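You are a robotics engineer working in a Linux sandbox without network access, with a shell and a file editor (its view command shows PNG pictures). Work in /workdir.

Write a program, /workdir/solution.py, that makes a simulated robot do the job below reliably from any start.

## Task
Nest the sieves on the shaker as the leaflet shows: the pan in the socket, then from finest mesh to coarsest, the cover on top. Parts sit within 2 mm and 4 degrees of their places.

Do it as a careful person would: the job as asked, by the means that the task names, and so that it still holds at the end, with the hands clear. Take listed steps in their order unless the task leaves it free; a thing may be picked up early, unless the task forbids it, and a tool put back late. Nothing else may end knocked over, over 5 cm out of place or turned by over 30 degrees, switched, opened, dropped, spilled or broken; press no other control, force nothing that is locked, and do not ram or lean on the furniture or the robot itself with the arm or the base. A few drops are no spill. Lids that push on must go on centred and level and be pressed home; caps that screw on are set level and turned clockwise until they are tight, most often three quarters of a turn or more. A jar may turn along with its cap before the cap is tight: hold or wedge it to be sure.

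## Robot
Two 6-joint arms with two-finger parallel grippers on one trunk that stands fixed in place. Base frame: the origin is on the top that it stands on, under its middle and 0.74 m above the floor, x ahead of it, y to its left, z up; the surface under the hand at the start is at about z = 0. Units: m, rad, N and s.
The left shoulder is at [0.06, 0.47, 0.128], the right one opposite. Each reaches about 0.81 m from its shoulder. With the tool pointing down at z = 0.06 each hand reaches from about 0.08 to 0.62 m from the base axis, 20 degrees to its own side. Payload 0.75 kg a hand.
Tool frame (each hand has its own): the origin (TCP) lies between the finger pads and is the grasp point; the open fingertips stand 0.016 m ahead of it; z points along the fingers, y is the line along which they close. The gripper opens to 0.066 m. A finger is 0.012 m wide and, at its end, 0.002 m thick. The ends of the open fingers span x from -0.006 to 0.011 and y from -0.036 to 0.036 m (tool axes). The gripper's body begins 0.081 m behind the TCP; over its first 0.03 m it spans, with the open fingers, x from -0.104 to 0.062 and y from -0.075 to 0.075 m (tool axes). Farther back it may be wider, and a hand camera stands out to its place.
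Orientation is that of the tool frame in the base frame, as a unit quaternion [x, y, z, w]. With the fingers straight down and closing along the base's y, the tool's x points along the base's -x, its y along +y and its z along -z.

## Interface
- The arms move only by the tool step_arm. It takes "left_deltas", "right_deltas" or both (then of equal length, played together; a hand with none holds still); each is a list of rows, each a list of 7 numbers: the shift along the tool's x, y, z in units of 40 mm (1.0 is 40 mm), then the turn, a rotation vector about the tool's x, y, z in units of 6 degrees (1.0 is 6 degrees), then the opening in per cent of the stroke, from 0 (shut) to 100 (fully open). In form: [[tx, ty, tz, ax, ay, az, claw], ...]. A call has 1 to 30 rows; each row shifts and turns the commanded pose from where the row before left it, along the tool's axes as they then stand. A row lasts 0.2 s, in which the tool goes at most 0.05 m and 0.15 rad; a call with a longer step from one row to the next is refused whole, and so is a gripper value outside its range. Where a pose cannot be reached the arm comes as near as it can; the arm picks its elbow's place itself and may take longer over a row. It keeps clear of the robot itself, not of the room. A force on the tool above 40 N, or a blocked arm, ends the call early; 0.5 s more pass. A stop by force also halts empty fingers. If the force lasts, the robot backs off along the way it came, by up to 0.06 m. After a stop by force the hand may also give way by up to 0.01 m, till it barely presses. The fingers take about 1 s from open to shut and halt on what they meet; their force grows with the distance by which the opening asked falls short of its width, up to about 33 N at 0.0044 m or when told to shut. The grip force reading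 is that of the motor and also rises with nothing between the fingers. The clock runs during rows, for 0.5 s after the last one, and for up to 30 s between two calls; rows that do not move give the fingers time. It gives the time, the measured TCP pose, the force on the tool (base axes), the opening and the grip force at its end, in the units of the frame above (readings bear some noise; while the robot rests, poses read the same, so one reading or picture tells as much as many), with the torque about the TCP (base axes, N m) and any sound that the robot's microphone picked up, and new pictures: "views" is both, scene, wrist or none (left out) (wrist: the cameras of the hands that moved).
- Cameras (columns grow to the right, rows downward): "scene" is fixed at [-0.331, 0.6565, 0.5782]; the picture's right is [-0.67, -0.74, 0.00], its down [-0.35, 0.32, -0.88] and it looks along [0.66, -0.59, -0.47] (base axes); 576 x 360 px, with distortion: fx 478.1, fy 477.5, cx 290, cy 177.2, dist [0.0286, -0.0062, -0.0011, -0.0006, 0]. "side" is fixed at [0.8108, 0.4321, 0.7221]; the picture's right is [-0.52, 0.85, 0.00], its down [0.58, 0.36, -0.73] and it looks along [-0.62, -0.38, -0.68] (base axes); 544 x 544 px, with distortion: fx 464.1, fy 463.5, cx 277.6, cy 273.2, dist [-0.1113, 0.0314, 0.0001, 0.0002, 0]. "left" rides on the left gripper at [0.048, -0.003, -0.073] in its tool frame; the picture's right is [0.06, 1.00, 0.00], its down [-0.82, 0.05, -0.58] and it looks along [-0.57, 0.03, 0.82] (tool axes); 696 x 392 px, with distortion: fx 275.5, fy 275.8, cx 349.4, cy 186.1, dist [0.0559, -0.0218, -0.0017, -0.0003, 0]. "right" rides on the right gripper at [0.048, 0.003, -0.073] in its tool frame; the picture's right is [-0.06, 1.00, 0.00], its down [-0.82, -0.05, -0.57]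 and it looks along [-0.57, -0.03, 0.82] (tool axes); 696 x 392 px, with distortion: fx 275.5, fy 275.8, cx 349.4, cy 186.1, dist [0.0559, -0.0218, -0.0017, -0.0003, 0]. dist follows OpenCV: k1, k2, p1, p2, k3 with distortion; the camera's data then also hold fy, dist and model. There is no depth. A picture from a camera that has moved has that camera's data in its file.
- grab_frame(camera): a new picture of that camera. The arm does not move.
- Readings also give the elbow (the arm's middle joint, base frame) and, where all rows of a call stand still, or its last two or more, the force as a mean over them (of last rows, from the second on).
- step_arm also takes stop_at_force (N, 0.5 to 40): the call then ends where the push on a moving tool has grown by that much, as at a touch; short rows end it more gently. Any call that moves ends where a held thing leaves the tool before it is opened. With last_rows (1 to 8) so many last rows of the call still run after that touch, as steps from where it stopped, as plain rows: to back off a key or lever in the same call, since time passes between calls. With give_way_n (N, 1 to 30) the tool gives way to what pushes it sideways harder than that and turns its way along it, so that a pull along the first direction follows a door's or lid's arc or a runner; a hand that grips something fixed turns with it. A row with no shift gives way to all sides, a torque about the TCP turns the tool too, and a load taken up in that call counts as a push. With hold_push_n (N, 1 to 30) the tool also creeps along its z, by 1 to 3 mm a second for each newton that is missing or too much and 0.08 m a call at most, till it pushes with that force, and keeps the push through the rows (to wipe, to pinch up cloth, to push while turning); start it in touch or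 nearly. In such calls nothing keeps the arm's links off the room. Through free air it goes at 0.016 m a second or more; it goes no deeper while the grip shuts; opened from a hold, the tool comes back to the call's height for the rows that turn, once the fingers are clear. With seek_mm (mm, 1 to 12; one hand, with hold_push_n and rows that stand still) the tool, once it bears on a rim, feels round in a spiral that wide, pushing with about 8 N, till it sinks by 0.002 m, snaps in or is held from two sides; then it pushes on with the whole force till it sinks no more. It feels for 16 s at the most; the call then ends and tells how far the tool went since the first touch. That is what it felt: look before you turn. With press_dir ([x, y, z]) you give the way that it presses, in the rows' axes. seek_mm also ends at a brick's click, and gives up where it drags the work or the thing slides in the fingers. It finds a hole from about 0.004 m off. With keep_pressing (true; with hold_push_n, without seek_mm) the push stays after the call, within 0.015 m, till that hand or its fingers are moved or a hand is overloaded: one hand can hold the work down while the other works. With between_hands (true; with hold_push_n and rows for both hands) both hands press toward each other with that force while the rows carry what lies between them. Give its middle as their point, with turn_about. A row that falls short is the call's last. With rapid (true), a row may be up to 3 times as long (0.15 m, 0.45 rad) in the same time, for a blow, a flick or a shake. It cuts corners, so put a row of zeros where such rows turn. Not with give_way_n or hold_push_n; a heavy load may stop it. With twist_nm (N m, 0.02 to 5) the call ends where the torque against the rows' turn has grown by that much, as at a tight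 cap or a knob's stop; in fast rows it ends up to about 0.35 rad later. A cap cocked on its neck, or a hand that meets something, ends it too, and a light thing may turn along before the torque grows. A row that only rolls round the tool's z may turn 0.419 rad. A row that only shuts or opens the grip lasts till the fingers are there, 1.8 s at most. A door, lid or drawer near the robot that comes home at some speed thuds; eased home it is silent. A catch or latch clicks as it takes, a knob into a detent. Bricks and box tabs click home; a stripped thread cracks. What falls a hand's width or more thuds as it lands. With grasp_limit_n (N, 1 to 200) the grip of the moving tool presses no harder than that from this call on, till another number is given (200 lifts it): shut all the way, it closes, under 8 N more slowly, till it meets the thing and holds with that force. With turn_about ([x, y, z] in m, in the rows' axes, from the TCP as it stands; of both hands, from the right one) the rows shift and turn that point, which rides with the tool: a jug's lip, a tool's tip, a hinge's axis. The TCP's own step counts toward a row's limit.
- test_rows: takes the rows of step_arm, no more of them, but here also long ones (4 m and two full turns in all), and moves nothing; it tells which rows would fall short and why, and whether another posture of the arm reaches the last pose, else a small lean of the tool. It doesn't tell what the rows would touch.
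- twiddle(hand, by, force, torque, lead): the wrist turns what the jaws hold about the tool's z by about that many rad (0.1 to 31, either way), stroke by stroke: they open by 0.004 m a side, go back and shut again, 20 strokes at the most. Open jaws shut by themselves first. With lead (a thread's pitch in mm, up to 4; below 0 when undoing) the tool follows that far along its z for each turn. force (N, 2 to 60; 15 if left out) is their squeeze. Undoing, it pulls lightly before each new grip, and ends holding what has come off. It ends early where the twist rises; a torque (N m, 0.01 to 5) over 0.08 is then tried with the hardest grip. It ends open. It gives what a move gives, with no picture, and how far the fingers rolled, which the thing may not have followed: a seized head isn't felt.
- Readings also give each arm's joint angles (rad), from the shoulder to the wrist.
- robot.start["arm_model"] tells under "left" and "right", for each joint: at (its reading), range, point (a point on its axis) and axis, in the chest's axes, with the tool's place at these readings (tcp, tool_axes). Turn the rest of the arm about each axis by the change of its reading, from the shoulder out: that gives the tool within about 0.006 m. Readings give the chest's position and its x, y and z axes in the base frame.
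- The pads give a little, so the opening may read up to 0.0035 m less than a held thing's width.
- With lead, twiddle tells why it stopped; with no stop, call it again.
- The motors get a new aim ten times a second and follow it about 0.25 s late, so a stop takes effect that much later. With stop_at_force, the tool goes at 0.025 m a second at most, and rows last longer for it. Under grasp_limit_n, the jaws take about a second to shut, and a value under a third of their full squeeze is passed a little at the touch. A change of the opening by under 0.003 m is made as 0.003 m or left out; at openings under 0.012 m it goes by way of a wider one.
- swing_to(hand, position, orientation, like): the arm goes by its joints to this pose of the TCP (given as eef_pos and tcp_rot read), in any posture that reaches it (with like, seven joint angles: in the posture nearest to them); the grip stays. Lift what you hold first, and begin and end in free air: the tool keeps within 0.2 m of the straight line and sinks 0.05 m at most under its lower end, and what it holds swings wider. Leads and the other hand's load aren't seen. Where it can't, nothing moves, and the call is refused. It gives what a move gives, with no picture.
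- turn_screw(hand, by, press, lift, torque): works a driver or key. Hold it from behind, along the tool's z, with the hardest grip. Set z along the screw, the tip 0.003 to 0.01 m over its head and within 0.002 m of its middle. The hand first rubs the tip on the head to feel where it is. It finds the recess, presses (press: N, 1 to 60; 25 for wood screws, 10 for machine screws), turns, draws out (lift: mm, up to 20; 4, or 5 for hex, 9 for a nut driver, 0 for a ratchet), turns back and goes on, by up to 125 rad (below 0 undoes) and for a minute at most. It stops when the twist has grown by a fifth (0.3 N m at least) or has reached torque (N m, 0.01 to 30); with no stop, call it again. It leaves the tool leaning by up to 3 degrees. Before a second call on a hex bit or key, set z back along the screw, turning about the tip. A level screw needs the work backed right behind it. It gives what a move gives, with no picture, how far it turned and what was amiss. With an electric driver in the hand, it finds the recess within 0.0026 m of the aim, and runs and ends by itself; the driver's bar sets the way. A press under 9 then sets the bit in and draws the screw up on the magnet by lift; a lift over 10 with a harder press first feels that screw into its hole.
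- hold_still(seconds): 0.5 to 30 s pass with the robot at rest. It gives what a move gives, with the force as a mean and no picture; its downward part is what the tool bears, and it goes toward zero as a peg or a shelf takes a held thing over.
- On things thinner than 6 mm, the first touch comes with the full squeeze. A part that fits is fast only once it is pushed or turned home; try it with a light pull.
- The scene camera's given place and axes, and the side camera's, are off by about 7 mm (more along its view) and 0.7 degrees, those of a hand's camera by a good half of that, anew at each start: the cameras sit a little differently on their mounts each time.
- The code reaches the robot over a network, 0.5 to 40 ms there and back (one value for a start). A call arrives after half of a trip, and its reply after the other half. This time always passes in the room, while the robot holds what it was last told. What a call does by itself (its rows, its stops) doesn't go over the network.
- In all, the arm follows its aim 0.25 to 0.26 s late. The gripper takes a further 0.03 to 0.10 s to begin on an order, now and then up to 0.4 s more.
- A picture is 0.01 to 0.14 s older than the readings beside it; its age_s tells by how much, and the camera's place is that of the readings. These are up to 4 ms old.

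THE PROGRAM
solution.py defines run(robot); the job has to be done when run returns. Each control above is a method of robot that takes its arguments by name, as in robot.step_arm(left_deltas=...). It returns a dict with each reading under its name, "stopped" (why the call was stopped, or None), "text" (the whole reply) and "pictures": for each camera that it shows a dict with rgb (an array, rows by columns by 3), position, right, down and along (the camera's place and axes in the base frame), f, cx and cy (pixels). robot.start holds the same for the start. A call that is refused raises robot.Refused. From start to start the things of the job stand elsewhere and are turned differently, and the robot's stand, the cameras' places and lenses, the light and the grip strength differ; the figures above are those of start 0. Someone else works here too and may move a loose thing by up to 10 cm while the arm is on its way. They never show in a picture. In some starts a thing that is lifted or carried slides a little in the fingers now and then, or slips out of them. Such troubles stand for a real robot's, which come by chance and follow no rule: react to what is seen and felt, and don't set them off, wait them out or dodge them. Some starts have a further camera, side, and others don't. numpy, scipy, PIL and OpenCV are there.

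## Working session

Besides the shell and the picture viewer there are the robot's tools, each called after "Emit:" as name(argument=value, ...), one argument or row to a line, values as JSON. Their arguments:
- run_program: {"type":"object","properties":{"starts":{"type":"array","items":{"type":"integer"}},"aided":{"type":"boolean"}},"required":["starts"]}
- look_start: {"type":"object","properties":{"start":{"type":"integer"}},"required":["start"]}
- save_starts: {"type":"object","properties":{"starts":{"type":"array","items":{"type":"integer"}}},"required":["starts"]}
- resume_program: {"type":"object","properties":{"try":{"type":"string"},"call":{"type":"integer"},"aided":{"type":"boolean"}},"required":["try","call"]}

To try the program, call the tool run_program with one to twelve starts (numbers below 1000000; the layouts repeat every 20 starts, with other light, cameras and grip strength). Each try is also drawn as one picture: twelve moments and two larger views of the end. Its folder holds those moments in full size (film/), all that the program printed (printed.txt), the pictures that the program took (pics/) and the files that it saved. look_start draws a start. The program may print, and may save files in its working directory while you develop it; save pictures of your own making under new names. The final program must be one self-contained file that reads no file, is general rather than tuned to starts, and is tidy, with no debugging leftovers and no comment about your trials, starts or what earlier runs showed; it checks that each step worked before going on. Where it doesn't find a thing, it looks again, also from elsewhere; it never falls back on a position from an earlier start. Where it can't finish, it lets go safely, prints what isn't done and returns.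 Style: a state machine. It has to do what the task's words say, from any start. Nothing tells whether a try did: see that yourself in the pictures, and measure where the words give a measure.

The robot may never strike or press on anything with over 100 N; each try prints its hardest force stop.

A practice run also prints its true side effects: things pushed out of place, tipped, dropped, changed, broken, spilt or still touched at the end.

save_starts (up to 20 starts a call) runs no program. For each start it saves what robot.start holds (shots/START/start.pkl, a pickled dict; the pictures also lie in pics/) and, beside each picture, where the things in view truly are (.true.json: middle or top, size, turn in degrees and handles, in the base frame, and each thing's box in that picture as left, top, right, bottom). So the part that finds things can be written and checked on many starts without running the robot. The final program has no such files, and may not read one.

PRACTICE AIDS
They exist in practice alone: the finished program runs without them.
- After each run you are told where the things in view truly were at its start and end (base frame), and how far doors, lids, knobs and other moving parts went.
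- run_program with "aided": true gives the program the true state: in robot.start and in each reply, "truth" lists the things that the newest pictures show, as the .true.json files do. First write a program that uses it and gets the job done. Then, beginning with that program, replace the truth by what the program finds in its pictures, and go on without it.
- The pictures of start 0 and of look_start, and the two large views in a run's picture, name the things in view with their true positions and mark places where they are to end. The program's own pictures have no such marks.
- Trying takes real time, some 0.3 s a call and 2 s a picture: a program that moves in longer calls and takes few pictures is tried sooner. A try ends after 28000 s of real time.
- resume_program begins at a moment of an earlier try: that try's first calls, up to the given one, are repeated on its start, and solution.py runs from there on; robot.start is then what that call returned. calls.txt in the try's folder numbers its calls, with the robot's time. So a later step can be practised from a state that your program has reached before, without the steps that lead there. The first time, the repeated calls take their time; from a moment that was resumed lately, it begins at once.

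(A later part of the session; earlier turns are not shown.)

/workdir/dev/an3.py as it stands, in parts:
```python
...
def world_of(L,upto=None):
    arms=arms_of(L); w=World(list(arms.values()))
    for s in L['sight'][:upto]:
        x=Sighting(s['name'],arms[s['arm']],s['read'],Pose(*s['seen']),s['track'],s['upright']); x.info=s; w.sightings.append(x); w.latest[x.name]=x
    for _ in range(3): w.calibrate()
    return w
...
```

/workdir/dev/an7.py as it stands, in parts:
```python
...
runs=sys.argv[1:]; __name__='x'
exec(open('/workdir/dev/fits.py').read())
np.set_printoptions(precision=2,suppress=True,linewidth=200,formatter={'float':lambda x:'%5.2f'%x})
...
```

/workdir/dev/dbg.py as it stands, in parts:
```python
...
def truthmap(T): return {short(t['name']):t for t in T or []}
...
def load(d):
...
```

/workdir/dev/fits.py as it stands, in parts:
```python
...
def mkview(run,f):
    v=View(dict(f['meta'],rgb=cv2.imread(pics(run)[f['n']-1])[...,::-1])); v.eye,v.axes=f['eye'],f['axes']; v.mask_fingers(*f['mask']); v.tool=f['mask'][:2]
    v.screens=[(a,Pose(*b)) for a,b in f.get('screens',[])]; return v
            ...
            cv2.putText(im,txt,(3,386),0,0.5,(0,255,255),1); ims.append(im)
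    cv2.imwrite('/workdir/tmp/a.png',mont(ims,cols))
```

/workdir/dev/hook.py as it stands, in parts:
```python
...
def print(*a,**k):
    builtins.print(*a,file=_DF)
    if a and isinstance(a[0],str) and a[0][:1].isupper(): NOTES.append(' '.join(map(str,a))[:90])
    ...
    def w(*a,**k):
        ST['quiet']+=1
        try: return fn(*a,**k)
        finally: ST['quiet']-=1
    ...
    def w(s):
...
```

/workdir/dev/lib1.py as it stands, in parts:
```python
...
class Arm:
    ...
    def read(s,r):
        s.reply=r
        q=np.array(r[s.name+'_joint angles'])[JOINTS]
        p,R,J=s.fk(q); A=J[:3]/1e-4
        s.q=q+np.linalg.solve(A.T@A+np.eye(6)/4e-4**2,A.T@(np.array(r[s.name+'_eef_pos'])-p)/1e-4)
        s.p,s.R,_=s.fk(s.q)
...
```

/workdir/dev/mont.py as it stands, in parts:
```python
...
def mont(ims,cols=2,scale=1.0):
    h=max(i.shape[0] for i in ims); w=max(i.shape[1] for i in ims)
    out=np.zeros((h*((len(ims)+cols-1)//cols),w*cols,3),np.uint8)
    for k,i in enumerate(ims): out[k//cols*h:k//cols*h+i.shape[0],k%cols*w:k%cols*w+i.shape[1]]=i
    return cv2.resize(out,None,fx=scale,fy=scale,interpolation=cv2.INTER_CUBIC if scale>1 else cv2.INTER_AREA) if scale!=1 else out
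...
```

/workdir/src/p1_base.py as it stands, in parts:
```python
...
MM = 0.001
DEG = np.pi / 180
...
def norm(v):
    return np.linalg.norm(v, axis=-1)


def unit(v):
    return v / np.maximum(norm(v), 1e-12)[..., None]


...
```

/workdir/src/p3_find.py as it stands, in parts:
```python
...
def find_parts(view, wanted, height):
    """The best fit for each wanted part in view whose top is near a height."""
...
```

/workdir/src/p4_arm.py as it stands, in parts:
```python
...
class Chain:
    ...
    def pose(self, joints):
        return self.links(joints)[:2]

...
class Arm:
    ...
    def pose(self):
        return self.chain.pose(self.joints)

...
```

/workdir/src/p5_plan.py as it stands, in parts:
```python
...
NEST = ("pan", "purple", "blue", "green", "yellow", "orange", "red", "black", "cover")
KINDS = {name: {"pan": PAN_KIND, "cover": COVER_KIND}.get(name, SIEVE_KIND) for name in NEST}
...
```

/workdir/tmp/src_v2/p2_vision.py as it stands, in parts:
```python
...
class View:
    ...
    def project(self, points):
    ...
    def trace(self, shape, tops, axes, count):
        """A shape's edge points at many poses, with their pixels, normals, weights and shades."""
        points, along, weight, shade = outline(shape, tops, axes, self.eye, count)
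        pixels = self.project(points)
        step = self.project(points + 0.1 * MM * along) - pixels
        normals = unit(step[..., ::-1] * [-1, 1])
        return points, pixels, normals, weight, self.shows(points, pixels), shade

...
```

```bash
cd /workdir; grep -vE "nudge" runs/014_start13/debug.txt | cut -c1-170 | sed -n 18,50p; echo; grep -n -B14 -A8 -m1 "A move ended" runs/014_start31/debug.txt | cut -c1-170
```

```text
   fit#1 pic6 SOCKET m0.49 s0.99 d [-2.1  3.  -0.4] tilt [0.9 0. ] tool [-13.    7.8  90.7]
> choose pan right try 0
     travel 1 to [ 175.3 -336.7  152. ] short [ 0.5  2.2 -0.1]
   scan pic 7 {'yellow': 0.71, 'pan': 0.73} True
   grasp cost 4.0 lean 25 swerve 120 offsets [-0.2 -0.   0.3 -0.2  0.8  1. ]
> reach pan right try 1
     travel 1 to [ 166.4 -335.    90. ] short [1.3 1.1 0.1]
   fit#2 pic8 PAN m0.55 s0.95 d [0.4 0.2 0.3] tilt [-17.7   1.1] tool [12.3  0.7 52.6]
   fit#3 pic9 PAN m0.47 s0.97 d [-0.  -0.2  0.1] tilt [-17.7   1. ] tool [11.1 -0.4 23. ]
> withdraw pan right try 1
> choose pan right try 1
     travel 1 to [ 174.9 -337.4  153.3] short [-2.2 -1.4  0.3]
   scan pic 10 {'yellow': 0.7, 'pan': 0.72} True
   grasp cost 6.0 lean 25 swerve 120 offsets [-0.1 -0.   0.3 -0.2  0.8  1. ]
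> reach pan right try 2
     travel 1 to [ 166.9 -335.4   89.8] short [ 1.8  1.5 -0. ]
   fit#4 pic11 PAN m0.54 s0.96 d [-0.3  0.4  0.3] tilt [-17.8   1. ] tool [11.1  1.2 53. ]
   fit#5 pic12 PAN m0.45 s0.97 d [ 0.1 -0.1  0.2] tilt [-17.7   1. ] tool [10.8  0.5 23.2]
> withdraw pan right try 2
> choose pan right try 2
     travel 1 to [ 174.7 -337.6  153. ] short [-0.9 -1.5 -1. ]
   scan pic 13 {'yellow': 0.7, 'pan': 0.72} True
   grasp cost 6.5 lean 30 swerve -110 offsets [-0.1  0.   0.4 -0.2  0.8  1. ]
> reach pan right try 3
     travel 2 to [ 151.1 -322.8   83.5] short [1.7 3.8 3.3]
   fit#6 pic14 PAN m0.51 s0.94 d [-0.9  0.3 -0.4] tilt [-16.7   0.8] tool [14.4 -6.  55.1]
   fit#7 pic15 PAN m0.44 s0.96 d [ 0.2 -0.4  0.3] tilt [-17.    0.9] tool [12.2  0.1 20.9]
> withdraw pan right try 3
> choose pan right try 3
     travel 2 to [ 173.7 -337.7  152.2] short [-0.6 -1.5 -4. ]
   scan pic 16 {'yellow': 0.72, 'pan': 0.71} True
   grasp cost 8.1 lean 25 swerve 120 offsets [-0.1 -0.   0.5 -0.3  0.8  0.9]
> reach pan right try 4

553-     nudge [-2.1  0.4 -6. ]  got [  3.4   0.2 -18.8] lag [  6. -28.  19.  -6. -20.   1.] 
554-     nudge [-5.5  0.1  0. ]  got [-4.8  0.2 -3. ] lag [  5. -30.  12.  -3. -17.  -2.] 
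555-   fit#79 pic77 COVER m0.79 s0.66 d [ 0.1  0.  -0.2] tilt [0.8 1.5] tool [ 6.9 -0.5 23.5]
556-   fit#80 pic77 SIEVE m0.62 s0.11 d [-0.1 -0.6 -0. ] tilt [ 0. -0.] tool [10.3 -0.6 32.8]
557-   truth cover ([337, -39, 284], 2) on ([336, -39, 256], 0)
558-> lower cover right try 1
559-     nudge [-0.  -0.7 -3. ]  got [-0.4  0.2 -2.6] lag [  4. -31.  14.  -4. -20.  -2.] err [-0.4  0.9  4.2]
560-     nudge [ 0.4 -1.1 -1.8]  got [ 0.3 -0.1 -1.2] lag [  2. -32.  17.  -3. -22.  -4.] err [-0.   0.8  3. ]
561-     nudge [ 0.  -1.2 -1.2]  got [ 0.1 -0.8 -1.3] lag [  1. -32.  18.  -3. -22.  -5.] err [ 0.1 -0.   1.7]
562-     nudge [-0.1 -0.  -1.2]  got [ 0.1 -0.2 -0.6] lag [  1. -30.  16.  -2. -19.   1.] err [ 0.3 -0.2  1.1]
563-   fit#81 pic78 COVER m0.80 s0.66 d [-0. -0.  0.] tilt [0.6 1.5] tool [ 6.9 -0.5 23.5]
564-   truth cover ([337, -39, 278], 2) on ([337, -39, 256], 0)
565-> release cover right try 1
566-     nudge [ 0.   0.  30.5]  got [-5.7 -0.9 45.8] lag [  4.   4.   9.  -4. -14.   5.] 
567:A move ended early: the pose is out of reach
568-> recover cover right try 1
569-A move ended early: the pose is out of reach
570-> recover cover right try 2
571-A move ended early: the pose is out of reach
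572-> recover cover right try 3
573-A move ended early: the pose is out of reach
574-> recover cover right try 4
575-A move ended early: the pose is out of reach
```

View /workdir/runs/014_start16/film.png

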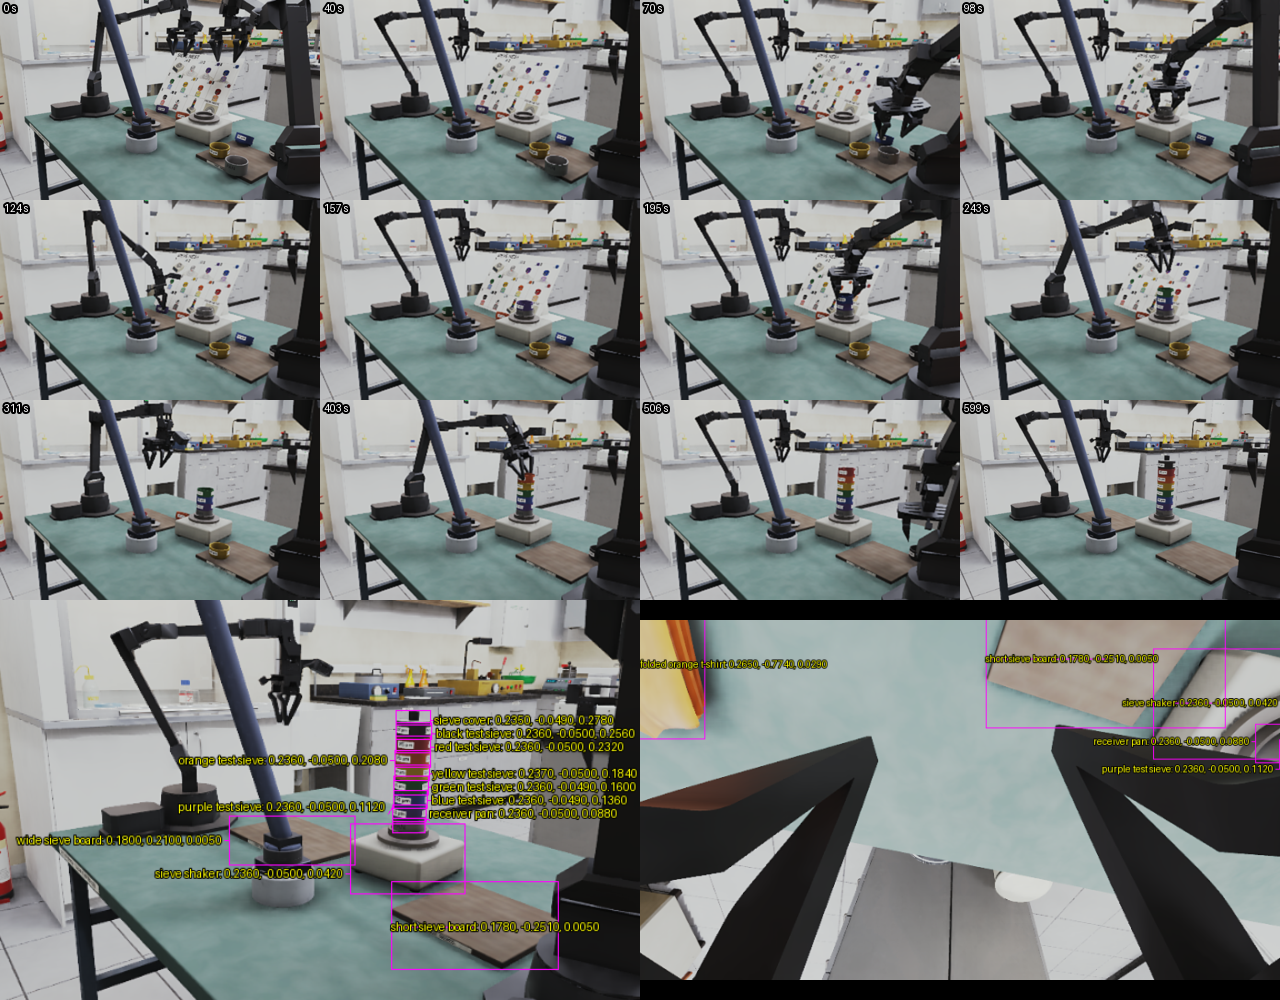

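```bash
cd /workdir; grep -vE "nudge|truth" runs/014_start16/debug.txt | cut -c1-150 | awk '/> accept green/,/> grip yellow/' | head -50; grep -n -B3 -A3 leaflet shots/16/pics/*scene*.true.json | head -5; python3 - <<'E'
import json,glob
for s in range(20):
    for f in sorted(glob.glob(f'/workdir/shots/{s}/pics/*.true.json')):
        T=json.load(open(f)); T=T if isinstance(T,list) else T.get('things',T)
        l=[t for t in T if 'leaflet' in t['name']]
        if l:
            print(s,{k:v for k,v in l[0].items() if k not in('name','box')}); break
E
```

```text
> accept green left try 1
   astray est [ 0.7 -0.1 91.1] socket [231.9 -50.7  84.2]
> choose yellow left try 0
     travel 1 to [558.2 220.4 141.6] short [-1.9 -2.3  2.8]
   scan pic 41 {} True
   fit#39 pic41 SIEVE m0.11 s1.00 d [12.7  0.6  6.1] tilt [2.2 8.4] tool [-33.6   8.  111.5]
   grasp cost 0.5 lean 25 swerve 45 offsets [-1.6 -0.5  0.1  3.4  2.5  2.2]
> search yellow left try 1
     travel 1 to [519.3 240.1 231.5] short [  3.2  -4.2 -20.4]
   scan pic 42 {} True
   scan pic 42 {} True
   scan pic 42 {} True
     travel 1 to [432.2 291.1 244.2] short [  4.   -4.7 -10.2]
   scan pic 43 {} True
   scan pic 43 {} True
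   scan pic 43 {} True
     travel 1 to [409.6 141.4 237.3] short [-2.   1.4  3.2]
   scan pic 44 {} True
   scan pic 44 {} True
   scan pic 44 {} True
     travel 1 to [285.  294.7 244.2] short [ 0.6 -3.2 -1.8]
   scan pic 45 {'cover': 0.91} True
   scan pic 45 {} True
   scan pic 45 {} True
     travel 1 to [290.5 118.7 244.2] short [-0.9  1.5  2.8]
   scan pic 46 {'orange': 0.9} True
   scan pic 46 {} True
   scan pic 46 {} True
     travel 1 to [250. 380. 250.] short [ 0.5 -4.2 -0.7]
     travel 1 to [ 410.9 -142.   238.5] short [ 1.1 -2.3  3.4]
   scan pic 47 {'orange': 0.82} True
   scan pic 47 {'orange': 0.56} True
   scan pic 47 {} True
     travel 1 to [ 291.9 -118.9  245.3] short [ 5.3  3.8 -8. ]
   scan pic 48 {'orange': 0.77} True
   scan pic 48 {'orange': 0.63} True
   scan pic 48 {} True
     travel 1 to [ 250. -380.  250.] short [1.1 0.7 1.7]
     travel 1 to [143.1 299.8 244.2] short [ 0.6 -1.2  4.6]
   scan pic 49 {'red': 0.87, 'orange': 0.84, 'cover': 0.89} True
   scan pic 49 {'red': 0.87} True
   scan pic 49 {} True
     travel 1 to [147.2 120.8 244.2] short [-0.5  1.6  2.8]
   scan pic 50 {'yellow': 0.82, 'cover': 0.91, 'orange': 0.81} True
> choose yellow left try 2
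     travel 1 to [250. 380. 250.] short [ 1.5 -3.9 -0.1]
     travel 1 to [ 135.1 -210.6  157.1] short [0.5 0.  6.3]
   scan pic 51 {'yellow': 0.87, 'cover': 0.82} True
   grasp cost 0.1 lean 20 swerve -8 offsets [-1.  -0.3  0.2  1.9  2.3  0.6]
> reach yellow right try 3
1:{"time_s": 0.0, "things": [{"name": "sieve shaker", "centre": [0.236, -0.05, 0.042], "size": [0.15, 0.15, 0.084], "yaw": -172.0, "tilt": 0, "foot_top_z": [0.0, 0.084], "box": [315, 199, 418, 264]}, {"name": "receiver pan", "centre": [0.101, -0.291, 0.026], "size": [0.058, 0.058, 0.031], "yaw": -84.0, "tilt": 0, "foot_top_z": [0.01, 0.041], "box": [404, 279, 447, 317]}, {"name": "purple test sieve", "centre": [0.288, 0.254, 0.021], "size": [0.058, 0.058, 0.031], "yaw": 71.0, "tilt": 15, "foot_top_z": [-0.003, 0.046], "box": [280, 189, 304, 205]}, {"name": "blue test sieve", "centre": [0.278, -0.192, 0.024], "size": [0.058, 0.058, 0.031], "yaw": 42.0, "tilt": 23, "foot_top_z": [-0.006, 0.054], "box": [422, 238, 458, 263]}, {"name": "green test sieve", "centre": [0.137, 0.298, 0.026], "size": [0.058, 0.058, 0.031], "yaw": -90.0, "tilt": 0, "foot_top_z": [0.01, 0.041], "box": [220, 192, 241, 210]}, {"name": "yellow test sieve", "centre": [0.137, -0.205, 0.026], "size": [0.058, 0.058, 0.031], "yaw": -90.0, "tilt": 0, "foot_top_z": [0.01, 0.041], "box": [377, 256, 414, 287]}, {"name": "orange test sieve", "centre": [0.288, 0.117, 0.021], "size": [0.058, 0.058, 0.031], "yaw": -60.0, "tilt": 15, "foot_top_z": [-0.004, 0.047], "box": [315, 200, 341, 216]}, {"name": "red test sieve", "centre": [0.137, 0.21, 0.026], "size": [0.058, 0.058, 0.031], "yaw": -90.0, "tilt": 0, "foot_top_z": [0.01, 0.041], "box": [239, 201, 265, 210]}, {"name": "black test sieve", "centre": [0.264, -0.323, 0.026], "size": [0.058, 0.058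, 0.031], "yaw": -124.0, "tilt": 0, "foot_top_z": [0.01, 0.041], "box": [484, 260, 524, 291]}, {"name": "sieve cover", "centre": [0.137, 0.122, 0.024], "size": [0.058, 0.058, 0.027], "yaw": -90.0, "tilt": 0, "foot_top_z": [0.01, 0.037], "box": [272, 213, 288, 230]}, {"name": "sieve nest leaflet", "centre": [0.445, 0.191, 0.133], "size": [0.42, 0.193, 0.265], "yaw": -91.0, "tilt": 0, "foot_top_z": [0.0, 0.265], "box": [277, 94, 442, 221]}, {"name": "wide sieve board", "centre": [0.18, 0.21, 0.005], "size": [0.27, 0.18, 0.01], "yaw": -90.0, "tilt": 0, "foot_top_z": [0.0, 0.01], "box": [206, 194, 319, 238]}, {"name": "short sieve board", "centre": [0.18, -0.25, 0.005], "size": [0.19, 0.18, 0.01], "yaw": -90.0, "tilt": 0, "foot_top_z": [0.0, 0.01], "box": [352, 252, 500, 332]}]}
0 {'centre': [0.529, 0.206, 0.133], 'size': [0.42, 0.193, 0.265], 'yaw': -95.0, 'tilt': 0, 'foot_top_z': [0.0, 0.265]}
1 {'centre': [0.527, 0.187, 0.133], 'size': [0.42, 0.193, 0.265], 'yaw': -94.0, 'tilt': 0, 'foot_top_z': [0.0, 0.265]}
2 {'centre': [0.609, 0.146, 0.133], 'size': [0.42, 0.193, 0.265], 'yaw': -88.0, 'tilt': 0, 'foot_top_z': [0.0, 0.265]}
3 {'centre': [0.564, 0.162, 0.133], 'size': [0.42, 0.193, 0.265], 'yaw': -91.0, 'tilt': 0, 'foot_top_z': [0.0, 0.265]}
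4 {'centre': [0.602, 0.188, 0.133], 'size': [0.42, 0.193, 0.265], 'yaw': -90.0, 'tilt': 0, 'foot_top_z': [0.0, 0.265]}
5 {'centre': [0.59, 0.226, 0.133], 'size': [0.42, 0.193, 0.265], 'yaw': -88.0, 'tilt': 0, 'foot_top_z': [0.0, 0.265]}
6 {'centre': [0.556, 0.203, 0.133], 'size': [0.42, 0.193, 0.265], 'yaw': -87.0, 'tilt': 0, 'foot_top_z': [0.0, 0.265]}
7 {'centre': [0.543, 0.262, 0.133], 'size': [0.42, 0.193, 0.265], 'yaw': -91.0, 'tilt': 0, 'foot_top_z': [0.0, 0.265]}
8 {'centre': [0.505, 0.224, 0.133], 'size': [0.42, 0.193, 0.265], 'yaw': -88.0, 'tilt': 0, 'foot_top_z': [0.0, 0.265]}
9 {'centre': [0.608, 0.214, 0.133], 'size': [0.42, 0.193, 0.265], 'yaw': -89.0, 'tilt': 0, 'foot_top_z': [0.0, 0.265]}
10 {'centre': [0.572, 0.148, 0.133], 'size': [0.42, 0.193, 0.265], 'yaw': -87.0, 'tilt': 0, 'foot_top_z': [0.0, 0.265]}
11 {'centre': [0.581, 0.259, 0.133], 'size': [0.42, 0.193, 0.265], 'yaw': -92.0, 'tilt': 0, 'foot_top_z': [0.0, 0.265]}
12 {'centre': [0.557, 0.26, 0.133], 'size': [0.42, 0.193, 0.265], 'yaw': -88.0, 'tilt': 0, 'foot_top_z': [0.0, 0.265]}
13 {'centre': [0.561, 0.246, 0.133], 'size': [0.42, 0.193, 0.265], 'yaw': -89.0, 'tilt': 0, 'foot_top_z': [0.0, 0.265]}
14 {'centre': [0.605, 0.214, 0.133], 'size': [0.42, 0.193, 0.265], 'yaw': -92.0, 'tilt': 0, 'foot_top_z': [0.0, 0.265]}
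15 {'centre': [0.593, 0.203, 0.133], 'size': [0.42, 0.193, 0.265], 'yaw': -92.0, 'tilt': 0, 'foot_top_z': [0.0, 0.265]}
16 {'centre': [0.445, 0.191, 0.133], 'size': [0.42, 0.193, 0.265], 'yaw': -91.0, 'tilt': 0, 'foot_top_z': [0.0, 0.265]}
17 {'centre': [0.584, 0.19, 0.133], 'size': [0.42, 0.193, 0.265], 'yaw': -89.0, 'tilt': 0, 'foot_top_z': [0.0, 0.265]}
18 {'centre': [0.52, 0.206, 0.133], 'size': [0.42, 0.193, 0.265], 'yaw': -91.0, 'tilt': 0, 'foot_top_z': [0.0, 0.265]}
19 {'centre': [0.507, 0.135, 0.133], 'size': [0.42, 0.193, 0.265], 'yaw': -88.0, 'tilt': 0, 'foot_top_z': [0.0, 0.265]}
```

```bash
cd /workdir; cat > dev/fp.py <<'E'
# false sightings of loose parts
import sys
runs=sys.argv[1:]; __name__='x'
exec(open('/workdir/dev/an3.py').read())
for run in runs:
    L=pickle.load(open(run+'/log.pkl','rb')); w=world_of(L); last={}; n=0
    for s in w.sightings:
        for T in L['truth'][:s.info['n']]: last.update(T)
        t=last.get('shaker' if s.name=='socket' else s.name) or truthmap(L['start']['truth']).get(s.name)
        if t is None: continue
        d=norm((s.pose.top-t['centre'])[:2]); n+=1
        if d>0.025: print(run,s.name,'pic',s.info['n'],s.info['state'],s.pose.top/MM,'true',t['centre'],'dist %.2f'%norm(s.seen.top-s.arm.mount[0]))
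E
python3 dev/fp.py runs/014* runs/009*; grep "scan pic" runs/014_start16/debug.txt | head -12
```

```text
runs/014_start1 pan pic 2 survey [229.5 116.9  20.5] true [0.246, -0.306, 0.026] dist 0.35
runs/014_start13 pan pic 1 survey [296.5 134.4  17.0] true [0.182, -0.335, 0.023] dist 0.36
runs/014_start13 pan pic 2 survey [297.1 134.6  16.5] true [0.182, -0.335, 0.023] dist 0.35
runs/014_start16 pan pic 1 survey [128.0 121.2  24.6] true [0.101, -0.291, 0.026] dist 0.35
runs/014_start16 yellow pic 17 choose [583.5 202.6  30.6] true [0.137, -0.205, 0.026] dist 0.40
runs/014_start16 orange pic 47 search [304.1  69.6  82.7] true [0.288, 0.117, 0.021] dist 0.34
runs/014_start16 orange pic 48 search [280.4  90.9  64.6] true [0.288, 0.117, 0.021] dist 0.34
runs/014_start24 pan pic 1 survey [282.3  69.1  19.9] true [0.258, -0.37, 0.026] dist 0.37
runs/014_start24 pan pic 2 survey [282.6  68.7  16.8] true [0.258, -0.37, 0.026] dist 0.37
runs/014_start25 pan pic 2 survey [266.5  93.8  19.8] true [0.255, -0.346, 0.026] dist 0.35
runs/014_start28 pan pic 1 survey [222.9 131.6  18.3] true [0.201, -0.287, 0.026] dist 0.34
runs/014_start28 pan pic 2 survey [225.2 132.1  17.7] true [0.201, -0.287, 0.026] dist 0.35
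runs/014_start30 pan pic 2 survey [288.3  84.8  18.7] true [0.282, -0.376, 0.026] dist 0.35
runs/009_start13 pan pic 2 survey [297.5 135.9  18.8] true [0.182, -0.335, 0.023] dist 0.34
runs/009_start16 pan pic 1 survey [129.7 122.0  23.7] true [0.101, -0.291, 0.026] dist 0.35
runs/009_start3 pan pic 2 survey [252.9  70.8  19.2] true [0.243, -0.387, 0.026] dist 0.38
runs/009_start6 pan pic 1 survey [214.6 157.3  22.3] true [0.211, -0.324, 0.026] dist 0.34
runs/009_start6 pan pic 2 survey [215.9 157.4  25.2] true [0.211, -0.324, 0.026] dist 0.35
   scan pic 1 {'green': 0.88, 'red': 0.9, 'purple': 0.88, 'pan': 0.56, 'cover': 0.92, 'orange': 0.84} False
   scan pic 2 {'orange': 0.91, 'purple': 0.92} True
   scan pic 3 {'yellow': 0.88, 'black': 0.74, 'blue': 0.83, 'pan': 0.88} True
   scan pic 4 {'black': 0.78, 'blue': 0.89} True
   scan pic 7 {'yellow': 0.86, 'black': 0.88, 'pan': 0.89} True
   scan pic 9 {'yellow': 0.87, 'black': 0.88, 'pan': 0.82} True
   scan pic 17 {'purple': 0.88, 'cover': 0.92, 'yellow': 0.67} True
   scan pic 25 {'blue': 0.88} True
   scan pic 33 {'green': 0.92, 'red': 0.87} True
   scan pic 41 {} True
   scan pic 42 {} True
   scan pic 42 {} True
```

```bash
cd /workdir; cat > dev/scanview.py <<'E'
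import sys
args=sys.argv[1:]; __name__='x'
exec(open('/workdir/dev/fits.py').read())
ims=[]
for a in args:
    if a.startswith('runs'): run=a; L=pickle.load(open(run+'/log.pkl','rb')); continue
    f=[s for s in L['scans'] if s['n']==int(a)][0]; v=mkview(run,f)
    im=(255*(v.image[...,::-1].clip(0,255)/255)**0.75).astype(np.uint8).copy()
    for n,fit in find_parts(v,NEST,0.036).items():
        P=fit.pose; pts,pix,nor,w,s,_=v.trace(KINDS[n].shape,P.top[None],P.axis[None],48)
        for p,x,y in zip(pix[0],w[0],s[0]):
            if x>0 and y: cv2.circle(im,(int(p[0]*8),int(p[1]*8)),4,(255,0,255),-1,cv2.LINE_AA,3)
        c=v.project(P.top); cv2.putText(im,'%s %.2f'%(n,fit.match),(int(c[0])+25,int(c[1])),0,0.45,(0,0,255),1)
    ims.append(im)
cv2.imwrite('/workdir/tmp/a.png',mont(ims,2))
E
python3 dev/scanview.py runs/014_start16 17 1
```

```text
(no output)
```

View /workdir/tmp/a.png

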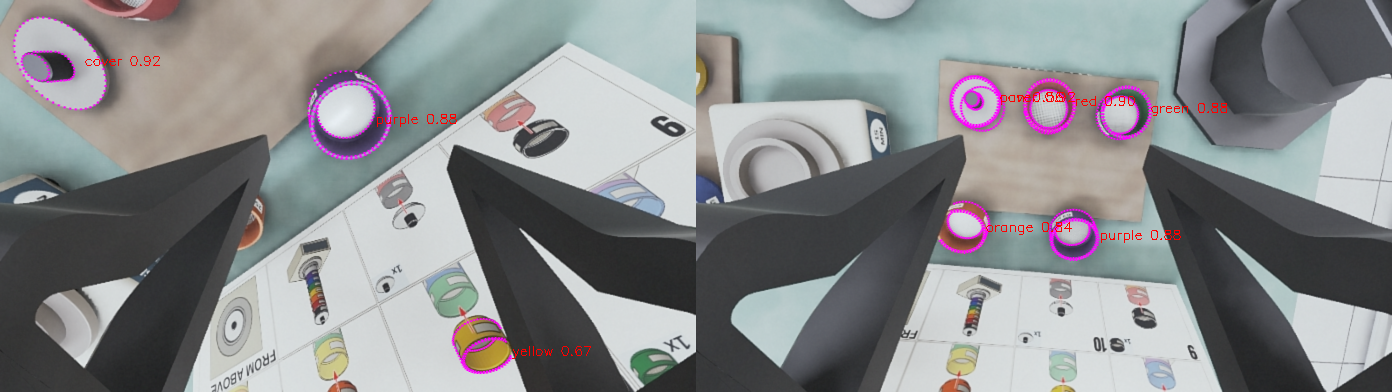

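```bash
cd /workdir; cat > dev/scanstat.py <<'E'
import sys
runs=sys.argv[1:]; __name__='x'
exec(open('/workdir/dev/fits.py').read())
from multiprocessing import Pool
def job(run):
    L=pickle.load(open(run+'/log.pkl','rb')); out=[]; seen=set()
    for f in L['scans']:
        if f['n'] in seen or len(seen)>15: continue
        seen.add(f['n']); v=mkview(run,f); last=truthmap(L['start']['truth'])
        for T in L['truth'][:f['n']]: last.update(T)
        for n,fit in find_parts(v,NEST[f['level']:],0.036).items():
            ok=n in last and norm((fit.pose.top-last[n]['centre'])[:2])<0.03; ray=unit(v.eye-fit.pose.top)
            out.append((run,f['n'],n,ok,fit.match,np.arccos(ray[2])/DEG,np.arccos(ray@fit.pose.axis)/DEG,fit.shown))
    return out
if 1:
    with Pool(2) as p: R=sum(p.map(job,runs),[])
    pickle.dump(R,open('tmp/scanstat.pkl','wb'))
    for r in R:
        if not r[3]: print('FALSE',r[0],r[1],r[2],np.round(r[4:],2))
    for n in NEST: 
        A=np.array([r[4:] for r in R if r[3] and r[2]==n]); print(n,len(A),'match',np.percentile(A[:,0],[0,5,20,50]),'ray',np.percentile(A[:,1],[50,90,100]),'app',np.percentile(A[:,2],[50,90,100]))
E
sed -i 's/^from multiprocessing import Pool/from concurrent.futures import ThreadPoolExecutor as Pool/' dev/scanstat.py; time python3 dev/scanstat.py runs/014*; python3 dev/fits.py 4 340 runs/014_start13 2 3 7 runs/014_start25 $(grep -B3 -m1 "> lost" runs/014_start25/debug.txt | grep -o "fit#[0-9]*" | tail -1 | cut -c5-); grep -B12 -m1 "> lost" runs/014_start25/debug.txt | cut -c1-170
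```

```text
FALSE runs/014_start1 2 pan [ 0.55 16.57 18.82  1.  ]
FALSE runs/014_start13 1 pan [ 0.57 22.36 20.46  1.  ]
FALSE runs/014_start13 2 pan [ 0.6  11.01  9.88  1.  ]
FALSE runs/014_start16 1 pan [ 0.56 13.6  19.98  1.  ]
FALSE runs/014_start16 17 yellow [ 0.67 59.34 60.53  0.84]
FALSE runs/014_start24 1 pan [ 0.59 25.55 26.33  1.  ]
FALSE runs/014_start24 2 pan [ 0.61 21.96 21.27  0.84]
FALSE runs/014_start25 2 pan [ 0.56 19.2  18.9   1.  ]
FALSE runs/014_start28 1 pan [ 0.61 14.16 10.3   0.79]
FALSE runs/014_start28 2 pan [ 0.57 15.81 16.24  0.96]
FALSE runs/014_start30 2 pan [ 0.55 18.71 18.68  1.  ]
pan 47 match [0.56 0.65 0.72 0.83] ray [11.55 21.18 58.79] app [13.05 22.22 58.59]
purple 30 match [0.68 0.72 0.77 0.85] ray [17.79 34.63 39.68] app [27.3  48.61 54.26]
blue 44 match [0.65 0.67 0.72 0.77] ray [27.57 49.34 56.71] app [33.95 53.02 65.3 ]
green 30 match [0.56 0.66 0.76 0.85] ray [15.81 26.08 34.94] app [17.7  33.07 49.04]
yellow 48 match [0.69 0.7  0.71 0.77] ray [27.81 47.02 49.54] app [28.44 46.47 47.49]
orange 40 match [0.68 0.72 0.79 0.85] ray [25.46 47.97 56.12] app [27.33 45.56 56.14]
red 35 match [0.66 0.72 0.78 0.84] ray [16.37 36.21 57.95] app [17.11 37.26 58.11]
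black 44 match [0.6  0.61 0.66 0.73] ray [29.39 41.63 60.86] app [32.07 52.97 61.03]
cover 48 match [0.81 0.82 0.86 0.9 ] ray [26.63 45.11 47.08] app [27.09 45.3  48.19]
     nudge [-1.3  0.4  0. ]  got [-0.2  0.1 -0.1] lag [ -9.   3.  40. -17.  25.   6.] err [ 1.2 -0.3 -1.6]
     nudge [-1.2  0.3  0. ]  got [-1.   0.3 -0.2] lag [-10.   2.  41. -14.  24.   6.] err [ 0.2  0.1 -1.7]
   fit#9 pic14 PAN m0.45 s0.77 d [-0.9 -0.5  2.4] tilt [-1.8 -6.5] tool [ 1.1  0.6 -1.1]
   fit#10 pic14 PAN m0.69 s0.75 d [-1.6 -2.5  4.2] tilt [-2.1 -4.6] tool [ 2.2  0.  -3.6]
   truth pan ([349, -91, 90], 5) on ([350, -90, 42], 0)
> retry pan right try 2
     nudge [ 0.  0. 38.]  got [-14.9  -0.4  13.3] lag [ -9. -19.  -1. -13.  15.   1.] 
     nudge [ 0.   0.  24.7]  got [-4.6 -5.1 17.3] lag [ -2. -26.  -9.  -5.   1.   4.] 
> carry pan right try 3
     travel 2 to [ 397.1 -142.5  135.3] short [-1.6  0.7  8.4]
   fit#11 pic15 PAN m0.22 s0.75 d [-0.7  1.8  3.4] tilt [-11.7  -7.7] tool [ 0.3  1.9 -6.5]
   fit#12 pic15 PAN m0.34 s0.80 d [2.4 0.9 1.1] tilt [-14.6 -18.7] tool [-0.4 -1.  -3.8]
> lost pan right try 3
real	3m24.378s
user	4m54.394s
sys	0m16.937s
```

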